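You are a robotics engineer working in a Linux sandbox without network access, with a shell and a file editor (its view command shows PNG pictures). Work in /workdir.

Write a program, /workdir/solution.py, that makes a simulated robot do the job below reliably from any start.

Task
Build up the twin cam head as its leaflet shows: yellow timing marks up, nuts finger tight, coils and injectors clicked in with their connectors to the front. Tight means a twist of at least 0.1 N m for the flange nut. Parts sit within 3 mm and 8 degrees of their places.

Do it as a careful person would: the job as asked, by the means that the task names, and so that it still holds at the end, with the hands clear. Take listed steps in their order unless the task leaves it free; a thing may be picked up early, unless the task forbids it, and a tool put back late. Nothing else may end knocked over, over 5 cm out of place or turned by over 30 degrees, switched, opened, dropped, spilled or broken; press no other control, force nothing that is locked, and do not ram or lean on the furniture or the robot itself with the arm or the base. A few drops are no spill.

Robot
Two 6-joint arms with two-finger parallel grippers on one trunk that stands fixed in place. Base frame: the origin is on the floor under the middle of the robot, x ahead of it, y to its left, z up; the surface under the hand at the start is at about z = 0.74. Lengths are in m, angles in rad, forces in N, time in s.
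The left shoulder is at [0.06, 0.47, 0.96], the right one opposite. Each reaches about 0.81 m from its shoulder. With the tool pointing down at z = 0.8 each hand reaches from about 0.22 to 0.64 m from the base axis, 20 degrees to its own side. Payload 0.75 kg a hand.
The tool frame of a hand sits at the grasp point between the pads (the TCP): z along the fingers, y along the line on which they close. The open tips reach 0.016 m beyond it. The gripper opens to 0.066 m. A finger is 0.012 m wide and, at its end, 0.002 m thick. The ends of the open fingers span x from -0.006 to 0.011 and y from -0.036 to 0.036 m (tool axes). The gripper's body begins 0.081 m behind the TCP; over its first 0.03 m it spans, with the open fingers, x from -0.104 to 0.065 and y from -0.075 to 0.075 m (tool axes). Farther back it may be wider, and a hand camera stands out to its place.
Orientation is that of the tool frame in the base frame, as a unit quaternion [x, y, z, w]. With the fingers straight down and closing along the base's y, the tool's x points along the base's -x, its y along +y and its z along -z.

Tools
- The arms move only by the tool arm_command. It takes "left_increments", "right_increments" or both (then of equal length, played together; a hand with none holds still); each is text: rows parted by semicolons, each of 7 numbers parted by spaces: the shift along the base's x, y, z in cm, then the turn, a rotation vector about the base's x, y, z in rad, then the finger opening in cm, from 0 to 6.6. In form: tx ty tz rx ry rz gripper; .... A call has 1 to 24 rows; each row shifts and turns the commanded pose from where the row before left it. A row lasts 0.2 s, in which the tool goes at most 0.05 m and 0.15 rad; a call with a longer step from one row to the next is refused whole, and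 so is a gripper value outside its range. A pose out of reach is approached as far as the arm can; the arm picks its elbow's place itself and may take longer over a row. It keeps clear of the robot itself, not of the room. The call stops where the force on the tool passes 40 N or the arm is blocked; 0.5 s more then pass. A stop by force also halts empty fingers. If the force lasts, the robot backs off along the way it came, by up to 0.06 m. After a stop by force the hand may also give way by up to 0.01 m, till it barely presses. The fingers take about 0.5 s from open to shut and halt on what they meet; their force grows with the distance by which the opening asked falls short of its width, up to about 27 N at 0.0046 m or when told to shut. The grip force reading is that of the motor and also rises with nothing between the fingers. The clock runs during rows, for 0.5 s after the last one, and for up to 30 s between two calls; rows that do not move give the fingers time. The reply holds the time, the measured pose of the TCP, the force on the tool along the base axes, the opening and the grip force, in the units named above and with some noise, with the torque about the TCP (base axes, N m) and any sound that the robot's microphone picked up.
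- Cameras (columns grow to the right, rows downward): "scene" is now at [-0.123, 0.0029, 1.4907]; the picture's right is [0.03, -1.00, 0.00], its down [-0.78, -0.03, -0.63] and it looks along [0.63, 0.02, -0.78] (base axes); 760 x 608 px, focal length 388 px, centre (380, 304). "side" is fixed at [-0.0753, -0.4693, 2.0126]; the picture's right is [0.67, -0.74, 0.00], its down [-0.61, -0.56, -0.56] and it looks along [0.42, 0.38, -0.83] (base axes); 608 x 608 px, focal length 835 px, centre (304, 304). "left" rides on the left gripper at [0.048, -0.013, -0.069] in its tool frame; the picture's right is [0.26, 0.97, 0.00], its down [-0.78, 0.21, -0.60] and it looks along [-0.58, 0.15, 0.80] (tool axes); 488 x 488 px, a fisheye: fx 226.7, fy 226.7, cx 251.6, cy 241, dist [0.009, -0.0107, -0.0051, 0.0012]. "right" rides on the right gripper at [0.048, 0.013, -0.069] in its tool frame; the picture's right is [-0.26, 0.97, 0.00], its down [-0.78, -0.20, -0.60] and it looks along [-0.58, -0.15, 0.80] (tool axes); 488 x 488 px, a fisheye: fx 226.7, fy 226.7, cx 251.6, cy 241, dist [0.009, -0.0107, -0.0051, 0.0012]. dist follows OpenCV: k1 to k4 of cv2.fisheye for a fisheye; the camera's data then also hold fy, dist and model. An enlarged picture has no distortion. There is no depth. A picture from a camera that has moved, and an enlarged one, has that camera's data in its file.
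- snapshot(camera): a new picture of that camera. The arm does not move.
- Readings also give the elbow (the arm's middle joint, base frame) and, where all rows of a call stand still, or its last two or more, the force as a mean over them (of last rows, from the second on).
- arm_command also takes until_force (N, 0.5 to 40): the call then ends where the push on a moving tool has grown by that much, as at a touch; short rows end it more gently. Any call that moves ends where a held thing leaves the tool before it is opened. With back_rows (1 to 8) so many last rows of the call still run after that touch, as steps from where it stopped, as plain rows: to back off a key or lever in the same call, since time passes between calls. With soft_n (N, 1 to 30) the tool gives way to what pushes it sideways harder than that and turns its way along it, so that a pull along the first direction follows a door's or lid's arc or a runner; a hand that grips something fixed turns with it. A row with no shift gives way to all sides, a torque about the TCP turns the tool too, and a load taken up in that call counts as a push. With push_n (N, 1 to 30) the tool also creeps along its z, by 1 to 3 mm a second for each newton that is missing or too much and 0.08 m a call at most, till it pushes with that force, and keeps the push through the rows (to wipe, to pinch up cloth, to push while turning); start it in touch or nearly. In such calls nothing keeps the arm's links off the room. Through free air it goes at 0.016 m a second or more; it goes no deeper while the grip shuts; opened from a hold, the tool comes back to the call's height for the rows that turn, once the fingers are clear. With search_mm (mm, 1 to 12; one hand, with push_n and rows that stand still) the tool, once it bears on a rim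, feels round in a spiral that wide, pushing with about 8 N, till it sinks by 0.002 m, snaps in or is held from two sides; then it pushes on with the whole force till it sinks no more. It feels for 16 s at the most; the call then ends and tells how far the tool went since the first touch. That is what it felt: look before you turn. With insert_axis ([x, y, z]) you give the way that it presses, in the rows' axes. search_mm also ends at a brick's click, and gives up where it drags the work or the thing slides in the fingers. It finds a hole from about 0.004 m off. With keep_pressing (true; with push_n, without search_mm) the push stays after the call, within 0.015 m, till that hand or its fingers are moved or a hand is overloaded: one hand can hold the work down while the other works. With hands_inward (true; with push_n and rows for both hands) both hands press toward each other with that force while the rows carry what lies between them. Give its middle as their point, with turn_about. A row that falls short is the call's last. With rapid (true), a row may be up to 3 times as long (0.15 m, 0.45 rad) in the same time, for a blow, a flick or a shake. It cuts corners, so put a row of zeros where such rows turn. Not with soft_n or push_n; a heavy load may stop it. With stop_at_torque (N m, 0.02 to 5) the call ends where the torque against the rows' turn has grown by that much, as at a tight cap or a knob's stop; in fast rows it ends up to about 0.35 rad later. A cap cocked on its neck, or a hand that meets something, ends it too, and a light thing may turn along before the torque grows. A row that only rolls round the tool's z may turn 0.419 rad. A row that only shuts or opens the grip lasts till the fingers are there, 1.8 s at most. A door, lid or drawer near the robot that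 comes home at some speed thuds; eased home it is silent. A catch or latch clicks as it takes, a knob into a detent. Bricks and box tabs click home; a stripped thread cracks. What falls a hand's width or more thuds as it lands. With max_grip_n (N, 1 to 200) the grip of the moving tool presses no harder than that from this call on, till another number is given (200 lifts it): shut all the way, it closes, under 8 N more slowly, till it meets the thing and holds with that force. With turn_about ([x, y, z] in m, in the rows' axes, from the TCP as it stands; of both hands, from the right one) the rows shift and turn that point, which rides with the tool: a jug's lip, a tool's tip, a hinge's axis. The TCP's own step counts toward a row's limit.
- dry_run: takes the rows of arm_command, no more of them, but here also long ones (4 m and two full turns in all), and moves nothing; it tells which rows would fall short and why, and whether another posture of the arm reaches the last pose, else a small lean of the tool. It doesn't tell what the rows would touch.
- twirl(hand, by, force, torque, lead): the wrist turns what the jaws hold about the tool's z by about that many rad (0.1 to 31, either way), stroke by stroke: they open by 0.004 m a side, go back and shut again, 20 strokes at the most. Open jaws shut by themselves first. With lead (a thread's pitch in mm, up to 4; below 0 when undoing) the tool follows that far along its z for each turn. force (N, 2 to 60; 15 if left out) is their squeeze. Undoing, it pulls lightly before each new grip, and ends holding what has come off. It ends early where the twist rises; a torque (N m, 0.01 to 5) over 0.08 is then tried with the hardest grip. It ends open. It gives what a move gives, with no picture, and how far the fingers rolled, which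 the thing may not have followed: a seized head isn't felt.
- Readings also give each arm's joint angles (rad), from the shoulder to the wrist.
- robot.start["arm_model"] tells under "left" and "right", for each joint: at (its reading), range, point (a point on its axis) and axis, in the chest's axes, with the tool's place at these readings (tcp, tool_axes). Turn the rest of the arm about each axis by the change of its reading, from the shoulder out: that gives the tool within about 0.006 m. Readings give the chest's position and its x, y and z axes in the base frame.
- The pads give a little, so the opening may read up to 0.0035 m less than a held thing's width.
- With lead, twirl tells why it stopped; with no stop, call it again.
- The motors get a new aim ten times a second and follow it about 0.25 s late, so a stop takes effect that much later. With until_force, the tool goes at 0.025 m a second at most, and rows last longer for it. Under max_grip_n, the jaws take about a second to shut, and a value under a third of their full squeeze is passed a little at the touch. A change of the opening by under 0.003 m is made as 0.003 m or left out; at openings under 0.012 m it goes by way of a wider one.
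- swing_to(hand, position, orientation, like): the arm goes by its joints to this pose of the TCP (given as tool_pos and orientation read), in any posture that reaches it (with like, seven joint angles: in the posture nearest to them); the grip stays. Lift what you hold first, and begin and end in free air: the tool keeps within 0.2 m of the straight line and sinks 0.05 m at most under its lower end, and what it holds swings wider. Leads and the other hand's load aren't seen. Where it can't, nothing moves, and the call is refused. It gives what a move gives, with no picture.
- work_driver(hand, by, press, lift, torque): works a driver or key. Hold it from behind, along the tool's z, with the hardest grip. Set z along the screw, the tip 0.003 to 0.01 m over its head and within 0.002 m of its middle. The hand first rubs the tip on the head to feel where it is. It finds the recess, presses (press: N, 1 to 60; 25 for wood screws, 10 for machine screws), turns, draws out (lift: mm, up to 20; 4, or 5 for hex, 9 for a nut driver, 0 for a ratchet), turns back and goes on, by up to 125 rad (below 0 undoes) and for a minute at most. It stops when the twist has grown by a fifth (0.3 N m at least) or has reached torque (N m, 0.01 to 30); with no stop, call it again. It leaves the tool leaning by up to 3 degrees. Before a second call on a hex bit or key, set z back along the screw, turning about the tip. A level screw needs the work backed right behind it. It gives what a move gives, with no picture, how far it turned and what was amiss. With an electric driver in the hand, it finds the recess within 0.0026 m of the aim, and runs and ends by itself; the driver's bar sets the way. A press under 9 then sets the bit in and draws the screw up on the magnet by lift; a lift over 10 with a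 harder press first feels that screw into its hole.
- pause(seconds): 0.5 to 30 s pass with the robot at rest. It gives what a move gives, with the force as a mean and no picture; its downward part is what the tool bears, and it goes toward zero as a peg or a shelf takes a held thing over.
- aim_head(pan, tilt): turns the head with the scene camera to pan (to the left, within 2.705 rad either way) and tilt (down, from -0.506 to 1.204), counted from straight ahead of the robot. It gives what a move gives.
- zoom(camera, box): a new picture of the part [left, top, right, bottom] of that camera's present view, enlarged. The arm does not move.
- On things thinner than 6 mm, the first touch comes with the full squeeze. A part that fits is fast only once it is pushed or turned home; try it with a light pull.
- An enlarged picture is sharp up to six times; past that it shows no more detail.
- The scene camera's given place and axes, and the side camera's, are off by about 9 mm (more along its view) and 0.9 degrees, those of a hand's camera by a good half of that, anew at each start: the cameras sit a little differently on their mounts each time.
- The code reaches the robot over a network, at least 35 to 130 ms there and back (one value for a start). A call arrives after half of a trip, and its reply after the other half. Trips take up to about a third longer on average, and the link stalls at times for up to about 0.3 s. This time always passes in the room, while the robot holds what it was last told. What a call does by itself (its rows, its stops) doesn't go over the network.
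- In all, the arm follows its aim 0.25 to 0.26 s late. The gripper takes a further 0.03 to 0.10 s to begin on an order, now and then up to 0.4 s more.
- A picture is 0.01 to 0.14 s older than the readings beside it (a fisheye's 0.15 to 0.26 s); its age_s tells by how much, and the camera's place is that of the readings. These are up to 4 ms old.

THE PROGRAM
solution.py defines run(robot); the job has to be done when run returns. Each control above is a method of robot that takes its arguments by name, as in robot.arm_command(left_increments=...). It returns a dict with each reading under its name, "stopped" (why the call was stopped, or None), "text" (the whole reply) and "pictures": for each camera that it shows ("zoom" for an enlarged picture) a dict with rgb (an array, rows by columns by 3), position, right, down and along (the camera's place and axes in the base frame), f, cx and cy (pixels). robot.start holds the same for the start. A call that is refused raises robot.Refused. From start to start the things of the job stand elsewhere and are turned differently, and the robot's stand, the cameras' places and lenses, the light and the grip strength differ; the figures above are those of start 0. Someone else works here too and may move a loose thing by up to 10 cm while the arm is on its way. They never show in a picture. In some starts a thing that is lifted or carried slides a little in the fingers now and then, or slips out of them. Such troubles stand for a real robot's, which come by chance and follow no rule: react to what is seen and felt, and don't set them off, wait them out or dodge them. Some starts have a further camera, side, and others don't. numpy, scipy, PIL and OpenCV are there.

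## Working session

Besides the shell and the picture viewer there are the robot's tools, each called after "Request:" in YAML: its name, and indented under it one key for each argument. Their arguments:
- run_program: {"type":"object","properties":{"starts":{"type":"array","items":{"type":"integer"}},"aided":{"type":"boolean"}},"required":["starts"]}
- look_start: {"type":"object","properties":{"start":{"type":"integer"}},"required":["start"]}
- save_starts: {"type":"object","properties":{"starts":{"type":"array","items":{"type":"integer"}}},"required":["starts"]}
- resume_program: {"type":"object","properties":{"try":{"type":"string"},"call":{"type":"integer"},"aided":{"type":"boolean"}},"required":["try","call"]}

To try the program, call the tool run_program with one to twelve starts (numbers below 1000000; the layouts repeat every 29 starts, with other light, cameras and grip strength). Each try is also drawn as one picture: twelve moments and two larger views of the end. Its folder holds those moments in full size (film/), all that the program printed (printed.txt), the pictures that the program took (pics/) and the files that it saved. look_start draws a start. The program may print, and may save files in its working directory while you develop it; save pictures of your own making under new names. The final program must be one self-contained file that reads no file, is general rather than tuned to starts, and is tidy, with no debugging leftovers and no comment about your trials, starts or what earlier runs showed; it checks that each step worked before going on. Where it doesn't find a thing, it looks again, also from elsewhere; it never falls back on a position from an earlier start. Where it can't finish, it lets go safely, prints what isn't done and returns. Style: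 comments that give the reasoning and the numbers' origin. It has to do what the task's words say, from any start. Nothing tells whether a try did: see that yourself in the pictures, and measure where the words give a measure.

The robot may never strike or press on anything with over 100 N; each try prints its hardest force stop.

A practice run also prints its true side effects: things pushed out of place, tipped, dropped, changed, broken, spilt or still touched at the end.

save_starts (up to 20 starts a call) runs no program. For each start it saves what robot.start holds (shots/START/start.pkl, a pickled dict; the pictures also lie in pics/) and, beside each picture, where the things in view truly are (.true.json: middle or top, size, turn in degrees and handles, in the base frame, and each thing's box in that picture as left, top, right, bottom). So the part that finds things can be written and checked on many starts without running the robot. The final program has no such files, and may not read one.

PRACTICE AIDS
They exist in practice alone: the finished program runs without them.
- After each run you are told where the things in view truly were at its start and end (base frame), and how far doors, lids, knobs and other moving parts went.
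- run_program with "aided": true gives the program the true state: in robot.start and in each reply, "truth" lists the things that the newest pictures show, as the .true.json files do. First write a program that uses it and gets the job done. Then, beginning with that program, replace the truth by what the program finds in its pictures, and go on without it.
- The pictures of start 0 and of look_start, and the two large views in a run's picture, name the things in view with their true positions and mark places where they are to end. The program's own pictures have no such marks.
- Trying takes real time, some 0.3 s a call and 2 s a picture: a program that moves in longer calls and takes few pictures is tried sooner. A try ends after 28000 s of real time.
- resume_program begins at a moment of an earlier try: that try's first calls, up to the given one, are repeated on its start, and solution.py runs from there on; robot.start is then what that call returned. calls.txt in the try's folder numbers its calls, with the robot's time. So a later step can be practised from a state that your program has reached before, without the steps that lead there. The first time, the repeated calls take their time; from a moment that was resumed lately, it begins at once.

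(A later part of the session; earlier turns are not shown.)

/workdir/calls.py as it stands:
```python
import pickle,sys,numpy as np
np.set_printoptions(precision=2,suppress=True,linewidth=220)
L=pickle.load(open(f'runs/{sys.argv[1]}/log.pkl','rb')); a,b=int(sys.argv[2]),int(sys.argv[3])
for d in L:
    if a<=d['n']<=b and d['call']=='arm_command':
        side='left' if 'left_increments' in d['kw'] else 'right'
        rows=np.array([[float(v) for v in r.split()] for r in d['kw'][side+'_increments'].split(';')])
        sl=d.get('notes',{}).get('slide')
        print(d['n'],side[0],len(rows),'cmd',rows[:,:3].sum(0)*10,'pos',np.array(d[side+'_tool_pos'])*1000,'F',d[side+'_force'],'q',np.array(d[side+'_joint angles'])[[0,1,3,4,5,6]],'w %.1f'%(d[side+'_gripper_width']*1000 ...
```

```bash
cd /workdir && cat src/a_geom.py src/b_vision.py | head -460
```

```text
import itertools
from collections import namedtuple

import cv2
import numpy as np
from scipy.fft import fft2, ifft2
from scipy.linalg import block_diag
from scipy.ndimage import minimum_filter1d
from scipy.spatial.transform import Rotation

# Lengths are in mm and angles in rad throughout; the robot's metres and centimetres
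# appear only where it is called.  A pose is a 4 x 4 matrix.
DEG = np.pi / 180
X, Y, Z = np.eye(3)


def unit(v):
    v = np.asarray(v, float)
    return v / np.maximum(np.linalg.norm(v, axis=-1, keepdims=True), 1e-12)


def rot(vector):
    return Rotation.from_rotvec(np.array(vector, float)).as_matrix()


def rotvec(matrix):
    return Rotation.from_matrix(matrix).as_rotvec()


def pose(position=(0, 0, 0), matrix=np.eye(3)):
    T = np.eye(4)
    T[:3, :3], T[:3, 3] = matrix, position
    return T


def shift(x=0.0, y=0.0, z=0.0):
    return pose((x, y, z))


def turn(vector):
    return pose(matrix=rot(vector))


def inv(T):
    return pose(-T[:3, :3].T @ T[:3, 3], T[:3, :3].T)


def apply(T, points):
    return np.asarray(points, float) @ T[:3, :3].T + T[:3, 3]


def from_six(v):
    return pose(v[:3], rot(v[3:]))


def to_six(T):
    return np.r_[T[:3, 3], rotvec(T[:3, :3])]


def yaw_of(T):
    return np.arctan2(T[1, 0], T[0, 0])


def wrap(angle, period=2 * np.pi):
    return (angle + period / 2) % period - period / 2


def lean_of(T):
    """Angle between a pose's z and the vertical."""
    return np.arccos(np.clip(T[2, 2], -1, 1))


def squared(matrix):
    """The rotation nearest to a matrix of rounded numbers."""
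    u, _, vt = np.linalg.svd(matrix)
    return u @ vt


def difference(A, B):
    """The shift and the turn, in the room's axes, that take pose B to pose A."""
    return np.r_[A[:3, 3] - B[:3, 3], rotvec(A[:3, :3] @ B[:3, :3].T)]


def moved(T, by):
    return pose(T[:3, 3] + by[:3], rot(by[3:]) @ T[:3, :3])


def about(point, angle):
    """The turn about the vertical through a point."""
    return shift(*point) @ turn(angle * Z) @ shift(*-np.array(point))


# ---------------------------------------------------------------- shapes and their fit to pictures

class Shape:
    """What a camera sees of a rigid thing: points on its sharp edges, points on the axes of
    its round faces (whose outline depends on the view) and convex solids that hide edges."""

    def __init__(self, spacing=3.0):
        self.spacing = spacing
        self.rows = []      # point, direction, length that it stands for, radius of a round face
        self.solids = []    # per solid: outward normals and offsets, middle, radius
        self.corners = []   # of all the solids

    def line(self, a, b, radius=0.0):
        a, b = np.array(a, float), np.array(b, float)
        length = np.linalg.norm(b - a)
        n = max(2, int(round(length / self.spacing)))
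        for s in (np.arange(n) + 0.5) / n:
            for r in ((radius, -radius) if radius else (0.0,)):
                self.rows.append(np.r_[a + s * (b - a), unit(b - a), length / n, r])

    def outline(self, corners, closed=True):
        corners = list(corners)
        for a, b in zip(corners, corners[1:] + corners[:closed]):
            self.line(a, b)

    def circle(self, middle, radius, axis=Z, arc=(0, 2 * np.pi)):
        u, v = plane_axes(axis)
        span = arc[1] - arc[0]
        n = max(int(span * 2.5), int(round(span * radius / self.spacing)), 2)
        for a in arc[0] + span * (np.arange(n) + 0.5) / n:
            self.rows.append(np.r_[middle + radius * (np.cos(a) * u + np.sin(a) * v),
                                   np.cos(a) * v - np.sin(a) * u, span * radius / n, 0])

    def solid(self, ring_a, ring_b):
        """The convex body between two rings of corners, a little shrunk so that it doesn't
        hide its own visible edges."""
        a, b = np.array(ring_a, float), np.array(ring_b, float)
        corners = np.vstack([a, b])
        middle = corners.mean(0)
        self.corners.extend(corners)
        normals = unit(np.vstack([np.cross(np.roll(a, -1, 0) - a, b - a),
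                                  np.cross(a[1] - a[0], a[2] - a[0]), np.cross(b[1] - b[0], b[2] - b[0])]))
        normals *= np.sign(np.sum(normals * (np.vstack([a, a[0], b[0]]) - middle), 1))[:, None]
        self.solids.append((normals, (corners @ normals.T).max(0) - 0.3, middle,
                            np.linalg.norm(corners - middle, axis=1).max()))

    def prism(self, ring, along, edges=True):
        ring = np.array(ring, float)
        self.solid(ring, ring + along)
        if edges:
            self.outline(ring)
            self.outline(ring + along)
            for p in ring:
                self.line(p, p + along)

    def box(self, xs, ys, zs, edges=True):
        self.prism(rectangle(xs, ys, zs[0]), Z * (zs[1] - zs[0]), edges)

    def slab(self, xs, ys, zs, corner):
        """A box whose upright edges are rounded: only the rim of its top is sharp."""
        for side in (0, 1):
            self.line((xs[side], ys[0] + corner, zs[1]), (xs[side], ys[1] - corner, zs[1]))
            self.line((xs[0] + corner, ys[side], zs[1]), (xs[1] - corner, ys[side], zs[1]))
        self.box(xs, ys, zs, edges=False)

    def rod(self, a, b, radius, rims=(True, True), sides=True):
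        a, b = np.array(a, float), np.array(b, float)
        axis = unit(b - a)
        self.prism(polygon(a, radius, 10, axis), b - a, edges=False)
        if sides:
            self.line(a, b, radius)
        for end, wanted in zip((a, b), rims):
            if wanted:
                self.circle(end, radius, axis)

    def done(self):
        self.rows = np.array(self.rows).reshape(-1, 8)
        return self


def plane_axes(axis):
    u = unit(np.cross(Y if abs(axis[1]) < 0.9 else Z, axis))
    return u, np.cross(axis, u)


def polygon(middle, radius, sides, axis=Z, start=0.0):
    u, v = plane_axes(axis)
    angles = start + 2 * np.pi * np.arange(sides)[:, None] / sides
    return middle + radius * (np.cos(angles) * u + np.sin(angles) * v)


def rectangle(xs, ys, z):
    return np.array([(xs[0], ys[0], z), (xs[1], ys[0], z), (xs[1], ys[1], z), (xs[0], ys[1], z)], float)


class Body:
    """A rigid thing, a hand or a camera, placed in its parent (or in the room)."""

    def __init__(self, name, T, shape=None, parent=None):
        self.name, self.T, self.shape, self.parent = name, T, shape, parent

    @property
    def world(self):
        return self.T if self.parent is None else self.parent.world @ self.T

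    def rides_on(self, other):
        return self is other or (self.parent is not None and self.parent.rides_on(other))

    def attach(self, parent):
        world = self.world
        self.parent, self.T = parent, world if parent is None else inv(parent.world) @ world


class View:
    """One picture, with the body of the camera that took it (x right, y down, z ahead)."""

    def __init__(self, picture, camera):
        self.camera = camera
        self.rgb = np.asarray(picture["rgb"])
        self.smooth = cv2.GaussianBlur(self.rgb.astype(np.float32), (0, 0), 0.7)
        self.f, self.centre = picture["f"], np.array([picture["cx"], picture["cy"]], float)
        self.dist = np.array(picture["dist"]) if picture.get("model") == "fisheye" else None
        self.size = np.array(self.rgb.shape[1::-1])

    def bent(self, angle):
        return angle * (1 + sum(k * angle ** (2 * i + 2) for i, k in enumerate(self.dist)))

    def project(self, points):
        p = apply(inv(self.camera.world), points)
        if self.dist is None:
            flat = p[..., :2] / np.maximum(p[..., 2:], 1e-3)
        else:
            off = np.maximum(np.linalg.norm(p[..., :2], axis=-1, keepdims=True), 1e-9)
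            flat = p[..., :2] / off * self.bent(np.minimum(np.arctan2(off, p[..., 2:]), 1.5))
        return self.centre + self.f * flat - 0.5    # the given centre counts from the picture's corner

    def rays(self, pixels):
        flat = (np.asarray(pixels, float) + 0.5 - self.centre) / self.f
        ahead = np.ones(flat.shape[:-1] + (1,))
        if self.dist is not None:
            angle = seen = np.linalg.norm(flat, axis=-1, keepdims=True)
            for _ in range(6):
                angle = angle + seen - self.bent(angle)
            flat, ahead = unit(flat) * np.sin(angle), np.cos(angle)
        return unit(np.concatenate([flat, ahead], -1)) @ self.camera.world[:3, :3].T

    def on_level(self, pixels, z):
        """Where these pixels' rays meet the level plane at that height."""
        eye, rays = self.camera.world[:3, 3], self.rays(pixels)
        return eye + rays * (z - eye[2]) / np.minimum(rays[..., 2:], -1e-3)

    def contains(self, pixels, margin=3):
        inside = np.all((pixels > margin) & (pixels < self.size - 1 - margin), -1)
        if self.dist is not None:       # the fisheye's picture is round
            inside &= np.linalg.norm(pixels - self.centre, axis=-1) < 0.49 * self.size[0] - margin
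        return inside

    def colours(self, pixels):
        return sample(self.smooth, pixels)


def edge_field(image, blur):
    """Each pixel's edge direction as (cos, sin) of twice its angle, so that clutter sums to zero."""
    gx, gy = (cv2.Sobel(image, cv2.CV_32F, *order) / 8 for order in ((1, 0), (0, 1)))
    field = np.dstack([np.mean(gx * gx - gy * gy, 2), np.mean(2 * gx * gy, 2)])
    return cv2.GaussianBlur(field / (np.mean(gx * gx + gy * gy, 2, keepdims=True) + 30), (0, 0), blur)


def sample(image, pixels):
    flat = np.asarray(pixels, np.float32).reshape(-1, 2)
    padded = np.resize(flat, (len(flat) // 512 + 1, 512, 2))      # remap wants short sides
    found = cv2.remap(image, padded, None, cv2.INTER_LINEAR, borderMode=cv2.BORDER_REPLICATE)
    return found.reshape(padded.shape[0] * 512, -1)[:len(flat)].reshape(np.shape(pixels)[:-1] + (-1,))


def hidden(points, eye, bodies):
    """Which of these points some solid hides from the eye."""
    result = np.zeros(len(points), bool)
    for body in bodies:
        back = inv(body.world)
        start, local = apply(back, eye), apply(back, points)
        way = local - start
        towards = unit(way)
        for normals, offsets, middle, radius in body.shape.solids:
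            miss = np.sum((middle - start) ** 2) - (towards @ (middle - start)) ** 2
            near = np.flatnonzero((miss < radius ** 2) & ~result)
            if len(near):
                rate = way[near] @ normals.T
                cross = (offsets - normals @ start) / np.where(np.abs(rate) < 1e-9, 1e-9, rate)
                enter = np.maximum(np.where(rate < 0, cross, 0).max(1), 0)
                leave = np.minimum(np.where(rate < 0, 1, cross).min(1), 1)
                result[near] = enter < leave
    return result


def edge_points(body, view, rows):
    """The edge points of these rows of a shape, and their directions, in the room."""
    T = body.world
    points, directions = apply(T, rows[:, :3]), rows[:, 3:6] @ T[:3, :3].T
    if rows[:, 7].any():        # a round face's outline lies where the line of sight grazes it
        to_eye = view.camera.world[:3, 3] - points
        to_eye -= directions * np.sum(to_eye * directions, 1, keepdims=True)
        radius = rows[:, 7:8]
        sine = np.clip(radius / np.maximum(np.linalg.norm(to_eye, axis=1, keepdims=True), 1e-6), -1, 1)
        points = points + radius * (sine * unit(to_eye) + np.sqrt(1 - sine ** 2) * np.cross(directions, unit(to_eye)))
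    return points, directions


class Edges:
    """The edges of one body that one view should show, and where the picture has them."""

    def __init__(self, view, body, obstacles):
        self.view, self.body = view, body
        points, _ = edge_points(body, view, body.shape.rows)
        self.index = np.flatnonzero(view.contains(view.project(points)))
        self.index = self.index[~hidden(points[self.index], view.camera.world[:3, 3], obstacles)]
        self.rows = body.shape.rows[self.index]

    def place(self):
        self.points, directions = edge_points(self.body, self.view, self.rows)
        self.pixels = self.view.project(self.points)
        step = (self.view.project(self.points + 0.1 * directions) - self.pixels) / 0.1
        self.along = unit(step)
        self.across = self.along[:, ::-1] * (1, -1)
        # Points less than 5 px apart tell the same, so they share one vote.
        self.share = np.minimum(np.linalg.norm(step, axis=1) * self.rows[:, 6] / 5, 1)

    def contrast(self, reach):
        """The change of colour across each edge, at whole pixels out to the reach."""
        steps = np.arange(-reach - 1, reach + 2)[None, :, None, None]
        sides = np.array([-1.5, 0, 1.5])[None, None, :, None]
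        spots = self.pixels[:, None, None] + steps * self.across[:, None, None] + sides * self.along[:, None, None]
        profile = self.view.colours(spots).mean(2)
        return np.linalg.norm(profile[:, 2:] - profile[:, :-2], axis=2) / np.sqrt(3)

    def match(self, doubt):
        """Pair each point with the picture's clearest edge within about `doubt` pixels."""
        self.place()
        reach = int(2 * doubt) + 2
        c = self.contrast(reach)
        left, mid, right = c[:, :-2], c[:, 1:-1], c[:, 2:]
        offsets = np.arange(1 - reach, reach) + 0.5 * (left - right) / np.minimum(left - 2 * mid + right, -1e-6)
        strength = np.where((mid >= left) & (mid > right), np.clip((mid - 4) / 20, 0, 1), 0)   # grain reaches 4
        merit = strength * np.exp(-0.5 * np.minimum((offsets / doubt) ** 2, 50))
        best = (np.arange(len(c)), merit.argmax(1))
        self.offset = np.where(strength[best] > 0, offsets[best], 0)
        self.strength = strength[best]
        self.target = self.pixels + self.offset[:, None] * self.across

    def votes(self, within=1.0):
        """How much of the expected edge length was found in place, and how much was expected."""
        return np.sum(self.share * (self.strength > 0.15) * (np.abs(self.offset) < within)), np.sum(self.share)


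def as_covariance(doubts):
    doubts = np.array(doubts, float)
    return doubts if doubts.ndim == 2 else np.diag(np.maximum(doubts, 1e-5) ** 2)


class Fit:
    """Moves the free bodies till the edges of the seen bodies lie on those in the pictures.

    `free` maps a body to its six doubts (shifts along and turns about its own axes) or to their
    covariance, which also tie it to where it was believed to be.  `doubts` is the narrowing
    search in pixels.  With `seen` None, `views` maps each view to the bodies that it shows."""

    def __init__(self, views, seen, free, obstacles=(), doubts=(6, 4, 2.5, 1.5, 1, 1), ties=None):
        self.free = {body: np.linalg.inv(as_covariance(d)) for body, d in free.items()}
        self.ties = {body: body.T.copy() for body in free} | (ties or {})
        shown = views if seen is None else dict.fromkeys(views, seen)
        for i, doubt in enumerate(doubts):
            if i in (0, len(doubts) // 2):
                self.edges = [Edges(view, body, dict.fromkeys([*bodies, *obstacles]))
                              for view, bodies in shown.items() for body in bodies]
                self.edges = [e for e in self.edges if len(e.rows)]
            for e in self.edges:
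                e.match(doubt)
            for _ in range(2 if free else 0):
                self.step(doubt)
        for e in self.edges:
            e.match(1.0)

    def step(self, doubt):
        bodies = list(self.free)
        normal = block_diag(*self.free.values())
        pull = normal @ np.concatenate([to_six(inv(b.T) @ self.ties[b]) for b in bodies])
        for e in self.edges:
            points, _ = edge_points(e.body, e.view, e.rows)
            pixels = e.view.project(points)
            slope = np.stack([np.sum((e.view.project(points + 0.05 * axis) - pixels) * e.across, 1) / 0.05
                              for axis in np.eye(3)], 1)
            miss = np.sum((e.target - pixels) * e.across, 1)
            # An edge's points err together, hence a whole pixel of noise for each.
            weight = e.share * e.strength / (1 + (miss / (0.6 * doubt)) ** 2) / max(1.0, 0.5 * doubt) ** 2
            J = np.zeros((len(points), 6 * len(bodies)))
            for k, b in enumerate(bodies):
                sign = int(e.body.rides_on(b)) - int(e.view.camera.rides_on(b))
                if sign:
                    T = b.world
                    J[:, 6 * k:6 * k + 3] = sign * slope @ T[:3, :3]
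                    J[:, 6 * k + 3:6 * k + 6] = sign * np.cross(points - T[:3, 3], slope) @ T[:3, :3]
            normal += J.T @ (J * weight[:, None])
            pull += J.T @ (weight * miss)
        covariance = np.linalg.inv(normal)
        change = covariance @ pull
        self.covariance = {b: covariance[6 * k:6 * k + 6, 6 * k:6 * k + 6] for k, b in enumerate(bodies)}
        for k, b in enumerate(bodies):
            b.T = b.T @ from_six(change[6 * k:6 * k + 6])

    def votes(self, bodies=None, view=None):
        chosen = [e.votes() for e in self.edges
                  if (bodies is None or e.body in bodies) and view in (None, e.view)]
        return np.sum(chosen, 0) if chosen else np.zeros(2)

    def quality(self, bodies=None, view=None):
        """The share of the expected edges that the pictures show in place."""
        found, expected = self.votes(bodies, view)
        return found / (expected + 3)


def sweep(view, bodies, motions, blur, obstacles=()):
    """How well the picture shows the bodies after each of these small motions in the room."""
    edges = [e for e in (Edges(view, b, list(dict.fromkeys([*bodies, *obstacles]))) for b in bodies) if len(e.rows)]
    if not edges:
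        return np.zeros(len(motions))
    for e in edges:
        e.place()
    points, across, share = (np.concatenate([getattr(e, name) for e in edges]) for name in ("points", "across", "share"))
    # 300 points spread evenly along the edges are plenty for a coarse score.
    chosen = np.searchsorted(np.cumsum(share), (np.arange(300) + 0.5) / 300 * share.sum())
    points, (nx, ny) = points[chosen], across[chosen].T
    wanted = np.stack([nx * nx - ny * ny, 2 * nx * ny], 1)
    field, scores = edge_field(view.smooth, blur), []
    for part in np.array_split(np.array(motions), len(motions) // 500 + 1):
        moved = points @ part[:, :3, :3].transpose(0, 2, 1) + part[:, None, :3, 3]
        scores.append(np.sum(sample(field, view.project(moved)) * wanted, 2).mean(1))
    return np.concatenate(scores)


def cast_about(view, bodies, mover, doubts, obstacles=(), blurs=(5, 3, 2), tries=2000):
    """Put a body or a camera's carrier in the best of many poses within its doubts.  Each round
    searches more narrowly round the winner of the last."""
    root = np.linalg.cholesky(as_covariance(doubts))
    random = np.random.default_rng(tries)
    for k, blur in enumerate(blurs):
        steps = random.normal(size=(tries >> k, 6)) @ root.T * 0.4 ** k
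        steps[0] = 0
        changes = np.tile(np.eye(4), (len(steps), 1, 1))
        changes[:, :3, :3], changes[:, :3, 3] = rot(steps[:, 3:]), steps[:, :3]
        motions = mover.world @ changes @ inv(mover.world)
        if view.camera.rides_on(mover):
            motions = np.linalg.inv(motions)
        mover.T = mover.T @ changes[np.argmax(sweep(view, bodies, motions, blur, obstacles))]
```

```bash
cd /workdir && cat exp/base.py exp/full.py exp/r1.py exp/drops.py logwrap.py sub.py lg.sh lg3.sh; cat src/d_kin.py | head -60
```

```text
def draw(view,fit,scale=1.5):
    im=cv2.resize(view.rgb,None,fx=scale,fy=scale,interpolation=cv2.INTER_CUBIC)
    for e in fit.edges:
        if e.view is not view: continue
        for p,a,o,s in zip(e.pixels,e.along,e.offset,e.strength):
            c=(0,255,0) if abs(o)<1 and s>0.15 else (255,0,255)
            p1=((p+0.5-a*1.2)*scale-0.5)*16; p2=((p+0.5+a*1.2)*scale-0.5)*16
            cv2.line(im,tuple(np.round(p1).astype(int)),tuple(np.round(p2).astype(int)),c,1,cv2.LINE_AA,4)
    return im
NSHOW=[0]; DUMP=(); CELL=[None]
def show(fit,tag):
    vs=list(dict.fromkeys(e.view for e in fit.edges)); NSHOW[0]+=1; log('  [v%03d]'%NSHOW[0],end='')
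    if vs and DUMP and tag in DUMP:
        v=vs[-1]; b=[e.body for e in fit.edges if e.body.name==tag and e.body in fit.free]
        if b: pickle.dump(dict(pic=dict(rgb=v.rgb,f=v.f,cx=v.centre[0],cy=v.centre[1],dist=v.dist,model='fisheye' if v.dist is not None else ''),cam=v.camera.world,part=b[0].world,
            fingers=[f.world for a in (CELL[0].left,CELL[0].right) for f in a.fingers]),open('d%03d_%s.pkl'%(NSHOW[0],tag),'wb'))
    if vs: cv2.imwrite('v%03d_%s.jpg'%(NSHOW[0],tag),np.hstack([draw(v,fit,732/v.rgb.shape[0])[:730] for v in vs])[...,::-1])
def six(d): return np.r_[d[:3],d[3:]/DEG].round(2)
def nut_truth(c,arm,at):
    if 'truth' not in c.robot.start: return ''
    at=apply(shift(595,125,740)@inv(c.head.T),at)
    tr=[t for t in c.robot.snapshot(camera=arm.side).get('truth',[]) if 'flange nut' in t['name']]
    if not tr: return None
    t=min(tr,key=lambda t:np.linalg.norm(np.array(t['centre'])*1000-at)); return np.array(t['centre'])*1000-at,t['tilt'],t['yaw']
def film(c,tag,at,reach=120):
    v=c.scene.view(at,reach); NSHOW[0]+=1; cv2.imwrite('v%03d_%s.jpg'%(NSHOW[0],tag),v.rgb[...,::-1])
def whole(c,first=0,last=99,skip=()):
    CELL[0]=c; bad=[]
    for k,s in enumerate(c.steps()):
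        if first<=k<=last and k not in skip:
            try: c.do(*s)
            except Trouble as t:
                print('FAILED',k,t); log('FAILED',k,t); bad.append(k)
                if len(bad)>1 or 8<=k<=11: break
            checkpoint(c,'s%02d'%k)
    c.leave(); film(c,'end',c.head.T[:3,3]+100*Z,170); print('ALL DONE' if not bad else 'NOT DONE',bad)
def truth_of(c,part):
    if 'truth' not in c.robot.start: return ''
    at=apply(shift(595,125,740)@inv(c.head.T),part.centre); key={'camshaft':'camshaft','tappet':'tappet','bridge':'bridge','nut':'flange nut'}.get(part.name,part.name)
    r=c.robot.snapshot(camera='scene'); NSHOW[0]+=1; cv2.imwrite('v%03d_trouble.jpg'%NSHOW[0],np.asarray(r['pictures']['scene']['rgb'])[...,::-1])
    tr=sorted([t for t in r.get('truth',[]) if key in t['name']],key=lambda t:np.linalg.norm(np.array(t['centre'])*1000-at))[:2]
    return 'v%03d'%NSHOW[0],at.round(),[(np.array(t['centre'])*1000,t['tilt'],t['yaw']) for t in tr]
def experiment(robot):
    c=Job(robot); c.survey(); c.calibrate(); checkpoint(c,'cal'); whole(c)
def experiment(robot):
    c,arm,part,doubts=restore(robot,'/workdir/cases/046_start5_0241_tappet_check_seated_0.61.pkl'); n=robot.n
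    c.scene.wide=restore(robot,'/workdir/runs/046_start5/ck_cal.pkl').scene.wide; c.scene.wide.camera=c.scene.camera; robot.n=n
    part.placed=True; k=c.tappets.index(part)
    whole(c,k,k+1)
RND=np.random.default_rng(); _pick=Cell.pick; DROPS={'tappet':3,'camshaft':3,'bridge':2,'nut':3,'injector':2,'coil':2}
def _p(self,arm,part,grasp):
    _pick(self,arm,part,grasp)
    n=getattr(part,'drops',0)
    if DROPS[part.name]>0 and n<(2 if part.name=='camshaft' else 1) and RND.random()<0.6+0.4*(part.socket is not None):
        DROPS[part.name]-=1; part.drops=n+1
        T=shift(z=RND.uniform(0,12))@arm.hand.T
        if part.name in('tappet','nut') and RND.random()<0.8:
            for a in RND.permutation([60,-60,50,-50,40]):
                U=shift(z=8)@T@turn(a*DEG*Y)
                if self.merit(arm,U,30,self.others(),0)>0.1: T=U; break
        arm.go(T,pace=10,free=False); log('DROP',part.name,'call',self.robot.n); checkpoint(self,'drop%d'%self.robot.n)
        arm.grip(arm.width+RND.uniform(4,9)); arm.grip(0)
        log('did not drop')
Cell.pick=_p
def _rd(self,nut,*a): pass
Job.run_down=_rd
def experiment(robot):
    c=Job(robot); c.survey(); c.calibrate(); checkpoint(c,'cal'); whole(c)


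# ---- development only
import pickle, time, traceback
np.set_printoptions(precision=2, suppress=True, linewidth=200)
LOG=[]
class Logged:
    def __init__(s,robot): s._r=robot; s.start=robot.start; s.Refused=robot.Refused; s.n=0; s.add('start',{},robot.start)
    def add(s,name,kw,r):
        d={k:v for k,v in r.items() if k not in('pictures',)}; d['call']=name; d['kw']=kw; d['n']=s.n
        d['pictures']={k:{a:b for a,b in p.items() if a!='rgb'} for k,p in r.get('pictures',{}).items()}
        LOG.append(d)
    def __getattr__(s,name):
        f=getattr(s._r,name)
        def call(**kw):
            r=f(**kw); s.n+=1; s.add(name,kw,r); return r
        return call
def log(*a,**k):
    with open('log.txt','a') as f: print(*a,file=f,**k)
def note(**kw): LOG[-1].setdefault('notes',{}).update(kw)
def run(robot):
    try: experiment(Logged(robot))
    except Exception: print(traceback.format_exc())
    finally: pickle.dump(LOG,open('log.pkl','wb'))
class _P(pickle.Pickler):
    def persistent_id(s,o):
        if isinstance(o,Logged): return 'robot'
        if isinstance(o,type) and globals().get(o.__name__) is o and o.__module__==__name__: return 'class '+o.__name__
    def reducer_override(s,o):
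        if type(o).__module__==__name__ and not isinstance(o,(type,Logged)) and hasattr(o,'__dict__') and not callable(o): return (object.__new__,(type(o),),o.__dict__)
        return NotImplemented
def checkpoint(cell,name):
    with open('ck_%s.pkl'%name,'wb') as f: _P(f).dump((cell,cell.robot.n))
    log('== checkpoint',name,'call',cell.robot.n)

def restore(robot,path):
    class U(pickle.Unpickler):
        def persistent_load(s,p): return robot if p=='robot' else globals()[p[6:]]
    cell,robot.n=U(open(path,'rb')).load(); return cell
def sub(f,a,b):
    s=open(f).read(); assert s.count(a)==1,(f,a,s.count(a)); open(f,'w').write(s.replace(a,b))
def between(f,a,b,new):
    s=open(f).read(); i=s.index(a); j=s.index(b,i) if b else len(s); open(f,'w').write(s[:i]+new+s[j:])
#!/bin/bash
# lg.sh RUN : compact log
grep -v "candidate" runs/$1/log.txt | sed 's/np.float64//g; s/np.True_/T/g; s/np.False_/F/g; s/array//g' | cut -c1-135 | awk '/^  stroke [0-9].*back/{printf "%s/%s/%s ",$2,$4,$6; next}{print}' | cut -c1-240
#!/bin/bash
# lg3.sh RUN PATTERN LINES [WIDTH]: log from the first line matching PATTERN
sed -n "/$2/,\$p" runs/$1/log.txt | sed 's/np.float64//g; s/np.True_/T/g; s/np.False_/F/g; s/array//g; s/  */ /g' | cut -c1-${4:-150} | head -$3


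# ---------------------------------------------------------------- kinematics

JOINTS = [0, 1, 3, 4, 5, 6]     # the readings list seven joints, of which this arm has six
DOWN = np.diag([-1.0, 1.0, -1.0])


def aim(azimuth, tilt=0.0):
    """Fingers closing level, tipped from straight down towards the azimuth."""
    return rot(azimuth * Z) @ rot(-tilt * Y) @ DOWN


def azimuth_of(hand):
    return np.arctan2(-hand[0, 1], hand[1, 1])


class Kinematics:
    def __init__(self, model, chest):
        self.at = np.array(model["at"])[JOINTS]
        self.low, self.high = np.array(model["range"])[JOINTS].T
        self.points = apply(chest, np.array(model["point"])[JOINTS] * 1000)
        self.axes = unit(np.array(model["axis"])[JOINTS]) @ chest[:3, :3].T
        self.crosses = np.array([np.cross(axis, np.eye(3)).T for axis in self.axes])
        self.tool = chest @ pose(np.array(model["tcp"]) * 1000, squared(np.array(model["tool_axes"]).T))
        self.shoulder = self.points[1]

    def bearing(self, point):
        return np.arctan2(*(point - self.shoulder)[1::-1])

    def chain(self, q):
        """The tool's pose at these joint angles, and a point on each joint's axis and its direction."""
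        T, points, axes = np.eye(4), [], []
        for point, axis, K, angle in zip(self.points, self.axes, self.crosses, q - self.at):
            points.append(apply(T, point))
            axes.append(T[:3, :3] @ axis)
            R = np.eye(3) + np.sin(angle) * K + (1 - np.cos(angle)) * K @ K
            T = T @ pose(point - R @ point, R)
        return T @ self.tool, np.array(points), np.array(axes)

    def forward(self, q):
        return self.chain(q)[0]

    def jacobian(self, q):
        T, points, axes = self.chain(q)
        return T, np.hstack([np.cross(axes, T[:3, 3] - points), axes]).T

    def inverse(self, goal, q):
        """Joint angles near q that reach the goal, or None."""
        q, weight = np.array(q, float), np.array([1, 1, 1, 200, 200, 200.0])
        for _ in range(60):
            T, J = self.jacobian(q)
            miss, J = weight * difference(goal, T), J * weight[:, None]
            if np.abs(miss).max() < 0.005:
                return q if np.all((q > self.low) & (q < self.high)) else None
            step = np.linalg.solve(J.T @ J + np.eye(6) * (0.01 + np.linalg.norm(miss)), J.T @ miss)
            q += step / max(1, np.abs(step).max() / 0.4)
        return None
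```

```bash
cd /workdir && grep -n "=====\|TROUBLE" runs/053_start42/log.txt | cut -c1-170 | sed -n 9,30p; sed -n '/fit_camshaft/,$p' runs/053_start42/log.txt | sed 's/np.float64//g; s/array//g; s/  */ /g' | grep -v "guess [0-9]" | cut -c1-170 | head -70
```

```text
209:===== fit_camshaft [-45.  -0. 110.] attempt 0 t 467.1 call 284
241:TROUBLE the left arm was stopped on its way ('v030', array([540.,  96., 892.]), [(array([540.,  96., 884.]), 1, -89.0), (array([ 683., -180.,  773.]), 0, -90.0)])
242:===== fit_camshaft [-45.  -0. 110.] attempt 1 t 561.4 call 327
247:TROUBLE the left arm was stopped on its way ('v032', array([537.,  93., 893.]), [(array([538.,  95., 886.]), 5, -92.0), (array([ 683., -180.,  773.]), 0, -90.0)])
248:===== fit_camshaft [-45.  -0. 110.] attempt 2 t 573.6 call 333
258:TROUBLE the left arm was stopped on its way ('v034', array([535.,  92., 894.]), [(array([535.,  95., 887.]), 5, -94.0), (array([ 683., -180.,  773.]), 0, -90.0)])
259:===== fit_camshaft [-45.  -0. 110.] attempt 3 t 586.3 call 339
314:===== fit_camshaft [ 45.   0. 110.] attempt 0 t 705.4 call 410
348:===== fit_bridge [  0. -95. 110.] attempt 0 t 817.3 call 465
419:===== fit_bridge [  0.  95. 110.] attempt 0 t 969.4 call 561
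427:TROUBLE the fingers do not get to the bridge ('v066', array([ 551., -146.,  749.]), [(array([ 552., -147.,  749.]), 0, -6.0), (array([596.,  30., 859.]), 0, -90.0)])
428:===== fit_bridge [  0.  95. 110.] attempt 1 t 997.6 call 577
467:===== fit_nut [ 70. -95. 136.] attempt 0 t 1094.8 call 632
507:TROUBLE the nut is not on its stud ('v081', array([671.,  26., 894.]), [(array([666.,  30., 894.]), 0, -66.0), (array([ 544., -257.,  746.]), 0, -103.0)])
508:===== fit_nut [ 70. -95. 136.] attempt 1 t 1179.0 call 684
529:TROUBLE the nut is not on its stud ('v084', array([669.,  27., 899.]), [(array([660.,  33., 899.]), 1, -65.0), (array([ 544., -257.,  746.]), 0, -103.0)])
530:===== fit_nut [ 70. -95. 136.] attempt 2 t 1203.6 call 704
552:TROUBLE the fingers missed the nut ('v087', array([665.,  30., 882.]), [(array([864.,  71., 750.]), 99, 75.0), (array([ 544., -257.,  746.]), 0, -103.0)])
553:===== fit_nut [ 70. -95. 136.] attempt 3 t 1233.6 call 724
570:TROUBLE the nut is not on its stud ('v094', array([665.,  30., 882.]), [(array([864.,  71., 750.]), 99, 75.0), (array([ 544., -257.,  746.]), 0, -103.0)])
571:===== fit_nut [ 70. -95. 136.] attempt 4 t 1258.2 call 741
584:TROUBLE the nut is nowhere to be seen ('v099', array([665.,  30., 882.]), [(array([864.,  71., 750.]), 99, 75.0), (array([ 544., -257.,  746.]), 0, -103.0)])
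===== fit_camshaft [-45. -0. 110.] attempt 0 t 467.1 call 284
 grasp camshaft left merit -1.07 tool [ 0.64 0. -0.77] [ 4.5 2. -5.36]
 grasp camshaft right merit 0.79 tool [ 0.59 0. -0.81] [ 4.11 2. -5.66]
 [v025] look camshaft marks 0.78 part 0.75 0.75 [-0.33 0.03 0.37 0.07 1.12 -0.22] hand [ 0.02 -0.01 -0.01 -0.01 0.02 0.01]
 at [-0.84 -0.06 -0.58 -0.05 -0.1 -0.01]
 grip 20.5 [-0.14 0.13 -0.12 0.14 -0.24 0.09] 24.0
 lifted [ 0.24 -0.45 24.69 0.05 8.35 0.42] [-7.5 -4.2 -7.4] t 490.8 call 295
 put down camshaft 1 [340. -1.64 759.93] lean 4 tool [ 0.59 0.06 -0.8 ]
 [v026] look camshaft marks 0.76 part 0.75 0.75 [ 0.31 -0.28 0.17 -0.16 -0.25 -0.18] hand [ 0.15 -0.26 -0.03 -0.04 -0.04 0.06]
 lower [-0.73 0.52 3.92 2.09 -0.27 -0.17] -3.6
 lower [-0.4 0.13 0.37 2.07 -0.45 -0.19] 1.0
 lower [ 0.71 1.06 0.24 2.42 -1.08 -0.28] 4.8
 [v027] spot camshaft 0.78 [ 0.23 0.38 0.02 -0.1 1.12 -1.62]
 grasp camshaft left merit 0.94 tool [ 0.64 0. -0.77] [ 4.5 2. -5.36]
 grasp camshaft left merit 0.90 tool [ 0.64 0. -0.77] [ 4.5 2. -5.36]
 [v028] look camshaft marks 0.73 part 0.80 0.80 [ 0.01 0.34 0.37 0.14 -0.33 -0.11] hand [-0.09 0.08 -0.11 0.05 -0.01 -0.01]
 at [-0.09 1.01 1.08 -0.98 -0.02 0.28]
 grip 20.5 [-0.08 1.13 0.87 -0.89 -0.14 0.16] 24.6
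 lifted [ 1.5 2.77 26.42 -0.38 -0.73 0.07] [ 3.4 -9.5 -12.9] t 539.0 call 319
 [v029] look camshaft marks 0.78 part 0.69 0.69 [ 0.27 -0.17 -0.34 0.72 2.52 1.6 ] hand [ 0.02 0. -0. -0.01 0.01 -0.01]
 lower 32 [-15.52 -35.11 44.51 -1.49 -1.88 -4.35] [ 4.5 -20.6 -5.8]
 lower 25 [-10.78 -30.73 35.79 -1.41 -1.63 -3.04] [ -2. -15. 3.5]
 STOPPED stopped in row 13 (left hand): the arm was blocked; the commanded pose is now the measured one [ 0.4 -0.2 -2.4]
TROUBLE the left arm was stopped on its way ('v030', ([540., 96., 892.]), [(([540., 96., 884.]), 1, -89.0), (([ 683., -180., 773.]), 0, -90.0)])
===== fit_camshaft [-45. -0. 110.] attempt 1 t 561.4 call 327
 [v031] look camshaft marks 0.75 part 0.67 0.67 [ 0.42 -4.66 -0.18 -2.57 1.4 -0.82] hand [-0.01 0.02 0.02 -0. -0. 0.01]
 lower 32 [-13.53 -33.45 36.45 -2.12 -0.68 -3.54] [ -3.9 -14.2 6. ]
 STOPPED stopped in row 12 (left hand): the arm was blocked; the commanded pose is now the measured one [-0.4 0.7 1. ]
TROUBLE the left arm was stopped on its way ('v032', ([537., 93., 893.]), [(([538., 95., 886.]), 5, -92.0), (([ 683., -180., 773.]), 0, -90.0)])
===== fit_camshaft [-45. -0. 110.] attempt 2 t 573.6 call 333
 [v033] look camshaft marks 0.71 part 0.68 0.68 [-0.52 -2.28 0.26 -1.4 2.72 -2.32] hand [ 0.02 -0. -0.06 -0.01 -0.02 0.03]
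 lower 32 [-14.62 -34.22 37.12 -2.55 -0.46 -3.09] [ -9.9 -14.6 7.6]
 STOPPED stopped in row 9 (left hand): the arm was blocked; the commanded pose is now the measured one [-0.2 1.9 0.5]
TROUBLE the left arm was stopped on its way ('v034', ([535., 92., 894.]), [(([535., 95., 887.]), 5, -94.0), (([ 683., -180., 773.]), 0, -90.0)])
===== fit_camshaft [-45. -0. 110.] attempt 3 t 586.3 call 339
 put down camshaft 29 [390.56 338.46 759.93] lean 4 tool [ 0.65 0.34 -0.68]
 [v035] look camshaft marks 0.76 part 0.77 0.77 [ 0.85 0.45 -0.78 -5.48 -0.32 -6.96] hand [-0.1 0.55 0.03 -0.04 0. -0.12]
 lower [-2.96 8.29 0.48 1.13 -0.98 0.95] 10.0
 lower [-2.59 8.54 0.25 1.54 -1.16 0.81] 16.2
 [v036] spot bridge 0.88 [-0.14 -0.23 -0.01 0.06 0.04 0.02]
 [v037] spot bridge 0.79 [-0.02 -0.02 -0.02 0.01 0.05 0.02]
 [v038] spot nut 0.71 [ 0.22 -0.27 -0. 0. 0.01 -4.51]
 [v039] spot nut 0.71 [ 0.08 -0.22 -0. 0. 0. -3.68]
 [v040] spot nut 0.71 [-0.7 0.35 -0.01 -0.01 -0.01 1.88]
 [v041] spot nut 0.73 [-0.1 0.12 -0.01 0. -0. 6.59]
 [v042] spot camshaft 0.75 [-7.36 -5.22 -0.78 1.47 -4.44 2.09]
 grasp camshaft left merit 0.80 tool [ 0.53 -0.07 -0.85] [ 3.7 1.48 -5.92]
 grasp camshaft left merit 0.80 tool [ 0.53 -0.07 -0.85] [ 3.7 1.48 -5.92]
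 [v043] look camshaft marks 0.72 part 0.73 0.73 [ -0.08 -0.16 1.1 0.04 -19.49 0.16] hand [ 0.16 -0.19 -0.18 0.03 -0.03 0.03]
 grasp camshaft left merit 0.52 tool [ 0.47 0. -0.88] [ 3.29 2. -6.18]
 grasp camshaft left merit 0.52 tool [ 0.47 0. -0.88] [ 3.29 2. -6.18]
 [v044] look camshaft marks 0.79 part 0.76 0.76 [-0.19 -0.01 0.72 -0.09 -0.07 0. ] hand [ 0.09 0. -0.13 -0.03 -0.04 0. ]
 at [-0.34 -0.1 -0.54 0.22 0.08 -0.24]
 grip 20.3 [ 0.37 0.1 -0.34 0.11 0.04 -0.11] 24.3
 lifted [ 2.63 0.5 27.65 0.19 -0.85 0.48] [ 2.7 -3.1 -13.2] t 638.0 call 372
 [v045] look camshaft marks 0.81 part 0.75 0.75 [ 0.17 0.24 -0.42 0.19 -0.76 0.18] hand [-0. 0. -0.01 0. -0. 0. ]
 lower 32 [-0.37 1.02 27.06 0.41 -0.01 0.16] [ 0.3 -2. -3.9]
 lower 25 [ 0.81 -2.15 23.79 -0.39 -0.34 -0.36] [ 1.6 -1.3 -3.7]
 lower 22 [-0.06 1.26 21.6 -0.1 0.07 0.24] [-1. 0.4 -4. ]
 lower 19 [ 0.27 -1.71 20.24 -0.15 -0.42 -0.13] [-2. 3.2 -3.7]
 lower 20 [ 0.91 0.46 20.34 0.05 -0.3 0.06] [-9.5 7.8 -6.6]
 lower 10 [ 0.81 -0.63 11.39 -0.39 -0.25 0.24] [-0.3 -0.9 -3.5]
 lower 9 [-0.59 0.05 9.17 -0.02 0.26 0.04] [-2.8 0.9 -4. ]
 lower 1 [ 0.08 -0.78 3.21 -0.31 0.02 0.37] [-0.7 -0.6 -2.3]
 lower -1 [ 0.27 -0.61 2.5 -0.31 0.01 0.25] [-1.3 0.4 0. ]
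 [v046] look camshaft marks 0.83 part 0.76 0.76 [ 0.05 -0.03 -0.07 -1.3 -1.54 -0.23] hand [ 0. -0.01 -0.03 0.01 -0. 0. ]
 lower 32 [ 0.57 -1.22 34.91 -0.4 -0.03 -0.03] [-9.8 9.3 -6.5]
 lower 25 [-0.43 -0.8 26.18 -0.38 0.05 -0.12] [ 1.9 -0.8 -2.6]
 lower 22 [ 0.24 -1.31 23.49 -0.4 -0. -0.17] [ 0.5 -0.1 -2.8]
 lower 19 [ 0.31 -1.16 19.51 -0.37 0.04 -0.14] [ 0.1 0.6 -3.9]
```

View /workdir/runs/053_start42/v030_trouble.jpg

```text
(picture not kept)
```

```bash
cd /workdir && cat src/c_shapes.py; python3 calls.py 053_start42 318 327 | cut -c1-260
```

```text
# ---------------------------------------------------------------- the kit
# All sizes were measured in enlarged pictures from several sides.  The head's frame stands on
# the bench under its middle: x from inlet to exhaust, y towards the sprockets' end.

DECK = 84.0         # the face with the tappet bores
SADDLE = 110.0      # the camshafts' axis, and the face that the bridges sit on
STUD_TIP = 137.5
WELL_TOP = 104.0    # the coils' tubes
BOSS_TOP = 63.0     # the injectors' bosses
TAPPET_HEIGHT, BRIDGE_HEIGHT, NUT_HEIGHT = 24.0, 18.0, 13.0
NUT_FLATS, PITCH = 13.0, 1.25
NUT_TRAVEL = 7.5    # from where its thread takes down to the bridge
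INJECTOR_LENGTH, COIL_LENGTH = 63.5, 106.1
BORES = [(x, y) for x in (45, -45) for y in (-62, -26, 26, 62)]
STUDS = [(x, y) for y in (-95, 95) for x in (70, -70)]
WELLS = [(0, -44), (0, 44)]
PORTS = [(-100.5, -44), (-100.5, 44)]
LABEL_X = 73.0      # the INLET and EXHAUST labels lie this far either side of the middle


def head_shape():
    s = Shape(4)
    s.slab((-95, 95), (-144.6, 144.6), (0, 7), 9)
    s.slab((-84.8, 84.8), (-107.8, 107.8), (7, DECK), 9)
    for x, y in BORES:
        s.circle((x, y, DECK), 15)
    for x, y in STUDS:
        s.rod((x, y, SADDLE), (x, y, STUD_TIP - 1), 4, rims=(False, False))
        s.circle((x, y, STUD_TIP), 3.1)
        s.circle((np.sign(x) * 84, np.sign(y) * 134, 11.7), 4.9)        # the plate's bolts
    for x, y in WELLS:
        s.rod((x, y, DECK), (x, y, WELL_TOP), 13.9, rims=(False, True))
        s.circle((x, y, WELL_TOP), 10.8)
    for x, y in PORTS:
        s.slab((-112.8, -80), (y - 21.9, y + 21.9), (24, BOSS_TOP), 7)
        s.circle((x, y, BOSS_TOP), 7.2)
        s.circle((-115.5, y, 35.2), 9, X)
    for side in (-1, 1):
        s.outline(rectangle((side * LABEL_X - 8, side * LABEL_X + 8), (-38, 38), DECK))
        ys = sorted((side * 86, side * 104))        # a bearing wall with its two saddles
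        s.box((-80, 80), ys, (DECK, 98), edges=False)
        for xs in ((-80, -57.6), (-32.4, 32.4), (57.6, 80)):
            s.box(xs, ys, (98, SADDLE), edges=False)
            s.outline(rectangle(xs, ys, SADDLE))
        for y in ys:
            s.line((-80, y, DECK), (-80, y, SADDLE))
    ys = (-118, -111)                               # the red plate, slotted for the camshafts' tails
    s.box((-66, 66), ys, (60, 99), edges=False)
    for xs in ((-66, -51.3), (-38.6, 38.6), (51.3, 66)):
        s.box(xs, ys, (99, 114.2), edges=False)
        s.outline(rectangle(xs, ys, 114.2))
    s.outline([(-66, -118, 114), (-66, -118, 60), (66, -118, 60), (66, -118, 114)], closed=False)
    s.outline([(-66, -111, 114), (-66, -111, 60), (-66, -118, 60)], closed=False)
    return s.done()


def tray_shape():
    s = Shape(5)
    s.slab((-52, 52), (-106, 106), (0, 6.4), 5)
    return s.done()


def stand_shape():
    """The stand of the coils and injectors."""
    s = Shape(5)
    s.slab((-22, 22), (-106, 106), (0, 19.2), 5)
    return s.done()


def cradle_shape():
    """The cradle of the camshafts."""
    s = Shape(5)
    s.box((-55.8, 55.8), (-100, 100), (0, 3), edges=False)
    s.outline(rectangle((-55.8, 55.8), (-100, 100), 3))
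    for ys in ((-100, -90), (90, 100)):
        s.box((-56, 56), ys, (3, 21), edges=False)
        for xs in ((-56, -44.6), (-19.4, 19.4), (44.6, 56)):
            s.box(xs, ys, (21, 33.8), edges=False)
            s.outline(rectangle(xs, ys, 33.8))
        for y in ys:
            s.line((-56, y, 3), (-56, y, 33.8))
    return s.done()


def tappet_shape():
    """Origin in the middle of its foot."""
    s = Shape(2.5)
    s.rod(0.7 * Z, (TAPPET_HEIGHT - 0.3) * Z, 13.95)
    s.circle(TAPPET_HEIGHT * Z, 10)         # the shim
    return s.done()


def camshaft_shape():
    """Origin in the middle of the coloured band, y towards the sprocket, z to the timing mark."""
    s = Shape(3)
    s.rod(-11 * Y, 11 * Y, 10.5)
    for side in (-1, 1):
        for a, b in ((11.5, 19.7), (32.3, 55.7), (68.3, 80)):
            s.rod(side * a * Y, side * b * Y, 10.4, rims=(False, False))
        s.rod(side * 80 * Y, side * 84 * Y, 14.5)                               # thrust collar
        s.rod(side * 85 * Y, side * 104.6 * Y, 11.3, rims=(False, True))        # journal
        heel = [(side * 15.2 * np.cos(a), 0, 15.2 * np.sin(a)) for a in np.linspace(-2.1, 2.1, 9)]
        nose = [(side * (6.7 * np.cos(a) - 16), 0, 6.7 * np.sin(a)) for a in np.linspace(2.1, 4.18, 4)]
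        for middle in (side * 26, side * 62):
            ring = np.array(heel + nose) + (middle - 6.3) * Y
            s.prism(ring, 12.6 * Y, edges=False)
            s.outline(ring)
            s.outline(ring + 12.6 * Y)
    s.rod(105 * Y, 118 * Y, 10.4, rims=(False, False))
    s.rod(118 * Y, 126 * Y, 28, rims=(False, False), sides=False)               # sprocket
    s.outline(rectangle((-3, 3), (117.7, 126.3), 29.3))                         # timing mark
    s.box((-4.1, 4.1), (-122, -108), (-10, 10))                                 # flat tail
    return s.done()


def bridge_shape():
    """Origin in the middle of its underside, x along it."""
    s = Shape(4)
    s.box((-80, 80), (-9, 9), (0, BRIDGE_HEIGHT), edges=False)
    s.outline(rectangle((-80, 80), (-9, 9), BRIDGE_HEIGHT))
    for end in (-1, 1):
        for z in (0, BRIDGE_HEIGHT):
            s.circle((end * 70, 0, z), 4.3)
        for x in (33, 57, 80):
            s.line((end * x, -9, 0), (end * x, 9, 0))
        for y in (-9, 9):
            s.outline([(end * 45 + 12 * np.cos(a), y, 12 * np.sin(a)) for a in np.linspace(0, np.pi, 6)], closed=False)
            s.line((end * 80, y, 0), (end * 80, y, BRIDGE_HEIGHT))
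            s.line((end * 57, y, 0), (end * 80, y, 0))
            s.line((0, y, 0), (end * 33, y, 0))
    return s.done()


def nut_shape():
    """Origin under the flange; two of its flats face along y."""
    s = Shape(1.8)
    ring, rise = polygon(1.7 * Z, NUT_FLATS / np.sqrt(3), 6), 11 * Z
    s.prism(ring, rise, edges=False)
    for corner in ring:
        s.line(corner, corner + rise)
    s.outline(polygon(12.9 * Z, 12 / np.sqrt(3), 6))       # the top, inside its chamfer
    for z in (0, NUT_HEIGHT):
        s.circle(z * Z, 4.75)
    s.rod(0.2 * Z, 1.35 * Z, 8.6, sides=False)
    return s.done()


def injector_shape():
    """Origin in the middle of its top; the connector points along -x."""
    s = Shape(2)
    s.rod(-10 * Z, 0 * Z, 6, rims=(False, True), sides=False)
    s.rod(-45.6 * Z, -10.4 * Z, 8.7)
    s.box((-21, -8), (-6.5, 6.5), (-26.9, -16.2))
    s.rod(-INJECTOR_LENGTH * Z, -45.6 * Z, 6.6, rims=(True, False))
    return s.done()


def coil_shape():
    """Origin in the middle of its top; the connector points along -x."""
    s = Shape(3)
    s.box((-14.5, 14.5), (-14.5, 14.5), (-20, -0.7), edges=False)
    s.outline(rectangle((-13, 13), (-13, 13), 0))
    s.box((-29, -14.5), (-8.5, 8.5), (-16.1, -5.5))
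    s.rod(-43.5 * Z, -20 * Z, 13.35, rims=(True, False))
    s.rod(-COIL_LENGTH * Z, -43.5 * Z, 10.5, rims=(True, False))
    return s.done()


def finger_shape(side):
    """The finger on that side of the hand's y; origin in the middle of its tip's inner edge."""
    def section(back):
        return np.array([(5.2 + 0.193 * back, side * 0.094 * back, -back),
                         (5.2 + 0.193 * back, side * (0.4 + 0.488 * back), -back),
                         (-5.2 - 0.339 * back, side * (0.4 + 0.488 * back), -back),
                         (-5.2 - 0.339 * back, side * 0.094 * back, -back)])
    s = Shape(2)
    tip, middle, root = section(0), section(38), section(52)
    for a, b in ((tip[1], middle[1]), (tip[3], middle[3]), (tip[0], tip[3])):
        s.line(a, b)
    for x in (2.7, -8.5):       # the window in the finger
        s.line((-1.4, side * 1.8, -17.7), (x, side * 3.8, -38))
    s.solid(tip + (0, -side * 0.4, 0.4), root + (0.6, -side * 0.4, 0))
    s.solid(root, root - 45 * Z)
    return s.done()
318 l 3 cmd [ 2.23 -8.82 19.4 ] pos [329.8 -12.7 769.4] F [1.6, -3.8, -7.4] q [ 1.29  0.87  1.38 -0.94  0.9   0.26] w 20.5   
319 l 7 cmd [ 0.26  1.76 34.58] pos [330.4 -11.5 794. ] F [3.4, -9.5, -12.9] q [ 1.29  0.81  1.4  -0.92  0.93  0.21] w 20.5   
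320 l 24 cmd [127.06  85.23 122.61] pos [456.7  67.7 915.6] F [5.0, -8.2, -8.9] q [ 0.99  0.54  1.45 -0.81  0.87 -0.16] w 20.3   
321 l 14 cmd [ 87.19  54.01 -34.55] pos [523.6  85.4 906.4] F [1.0, -11.5, -0.1] q [ 0.84  0.6   1.39 -0.76  0.69 -0.32] w 20.3   
324 l 14 cmd [12.86 22.12 10.11] pos [523.9  85.3 903.5] F [4.5, -20.6, -5.8] q [ 0.84  0.58  1.46 -0.88  0.61 -0.21] w 20.3   
325 l 15 cmd [  5.32  17.47 -38.05] pos [528.8  89.4 894.8] F [-2.0, -15.0, 3.5] q [ 0.83  0.6   1.45 -0.89  0.61 -0.19] w 20.5   
326 l 13 cmd [ 3.51  9.77 -7.03] pos [529.5  89.1 893.6] F [0.4, -0.2, -2.4] q [ 0.83  0.61  1.45 -0.89  0.61 -0.18] w 20.5  stopped in row 13 (left hand): the arm was blocked; the commanded pose is now the measured one 
```

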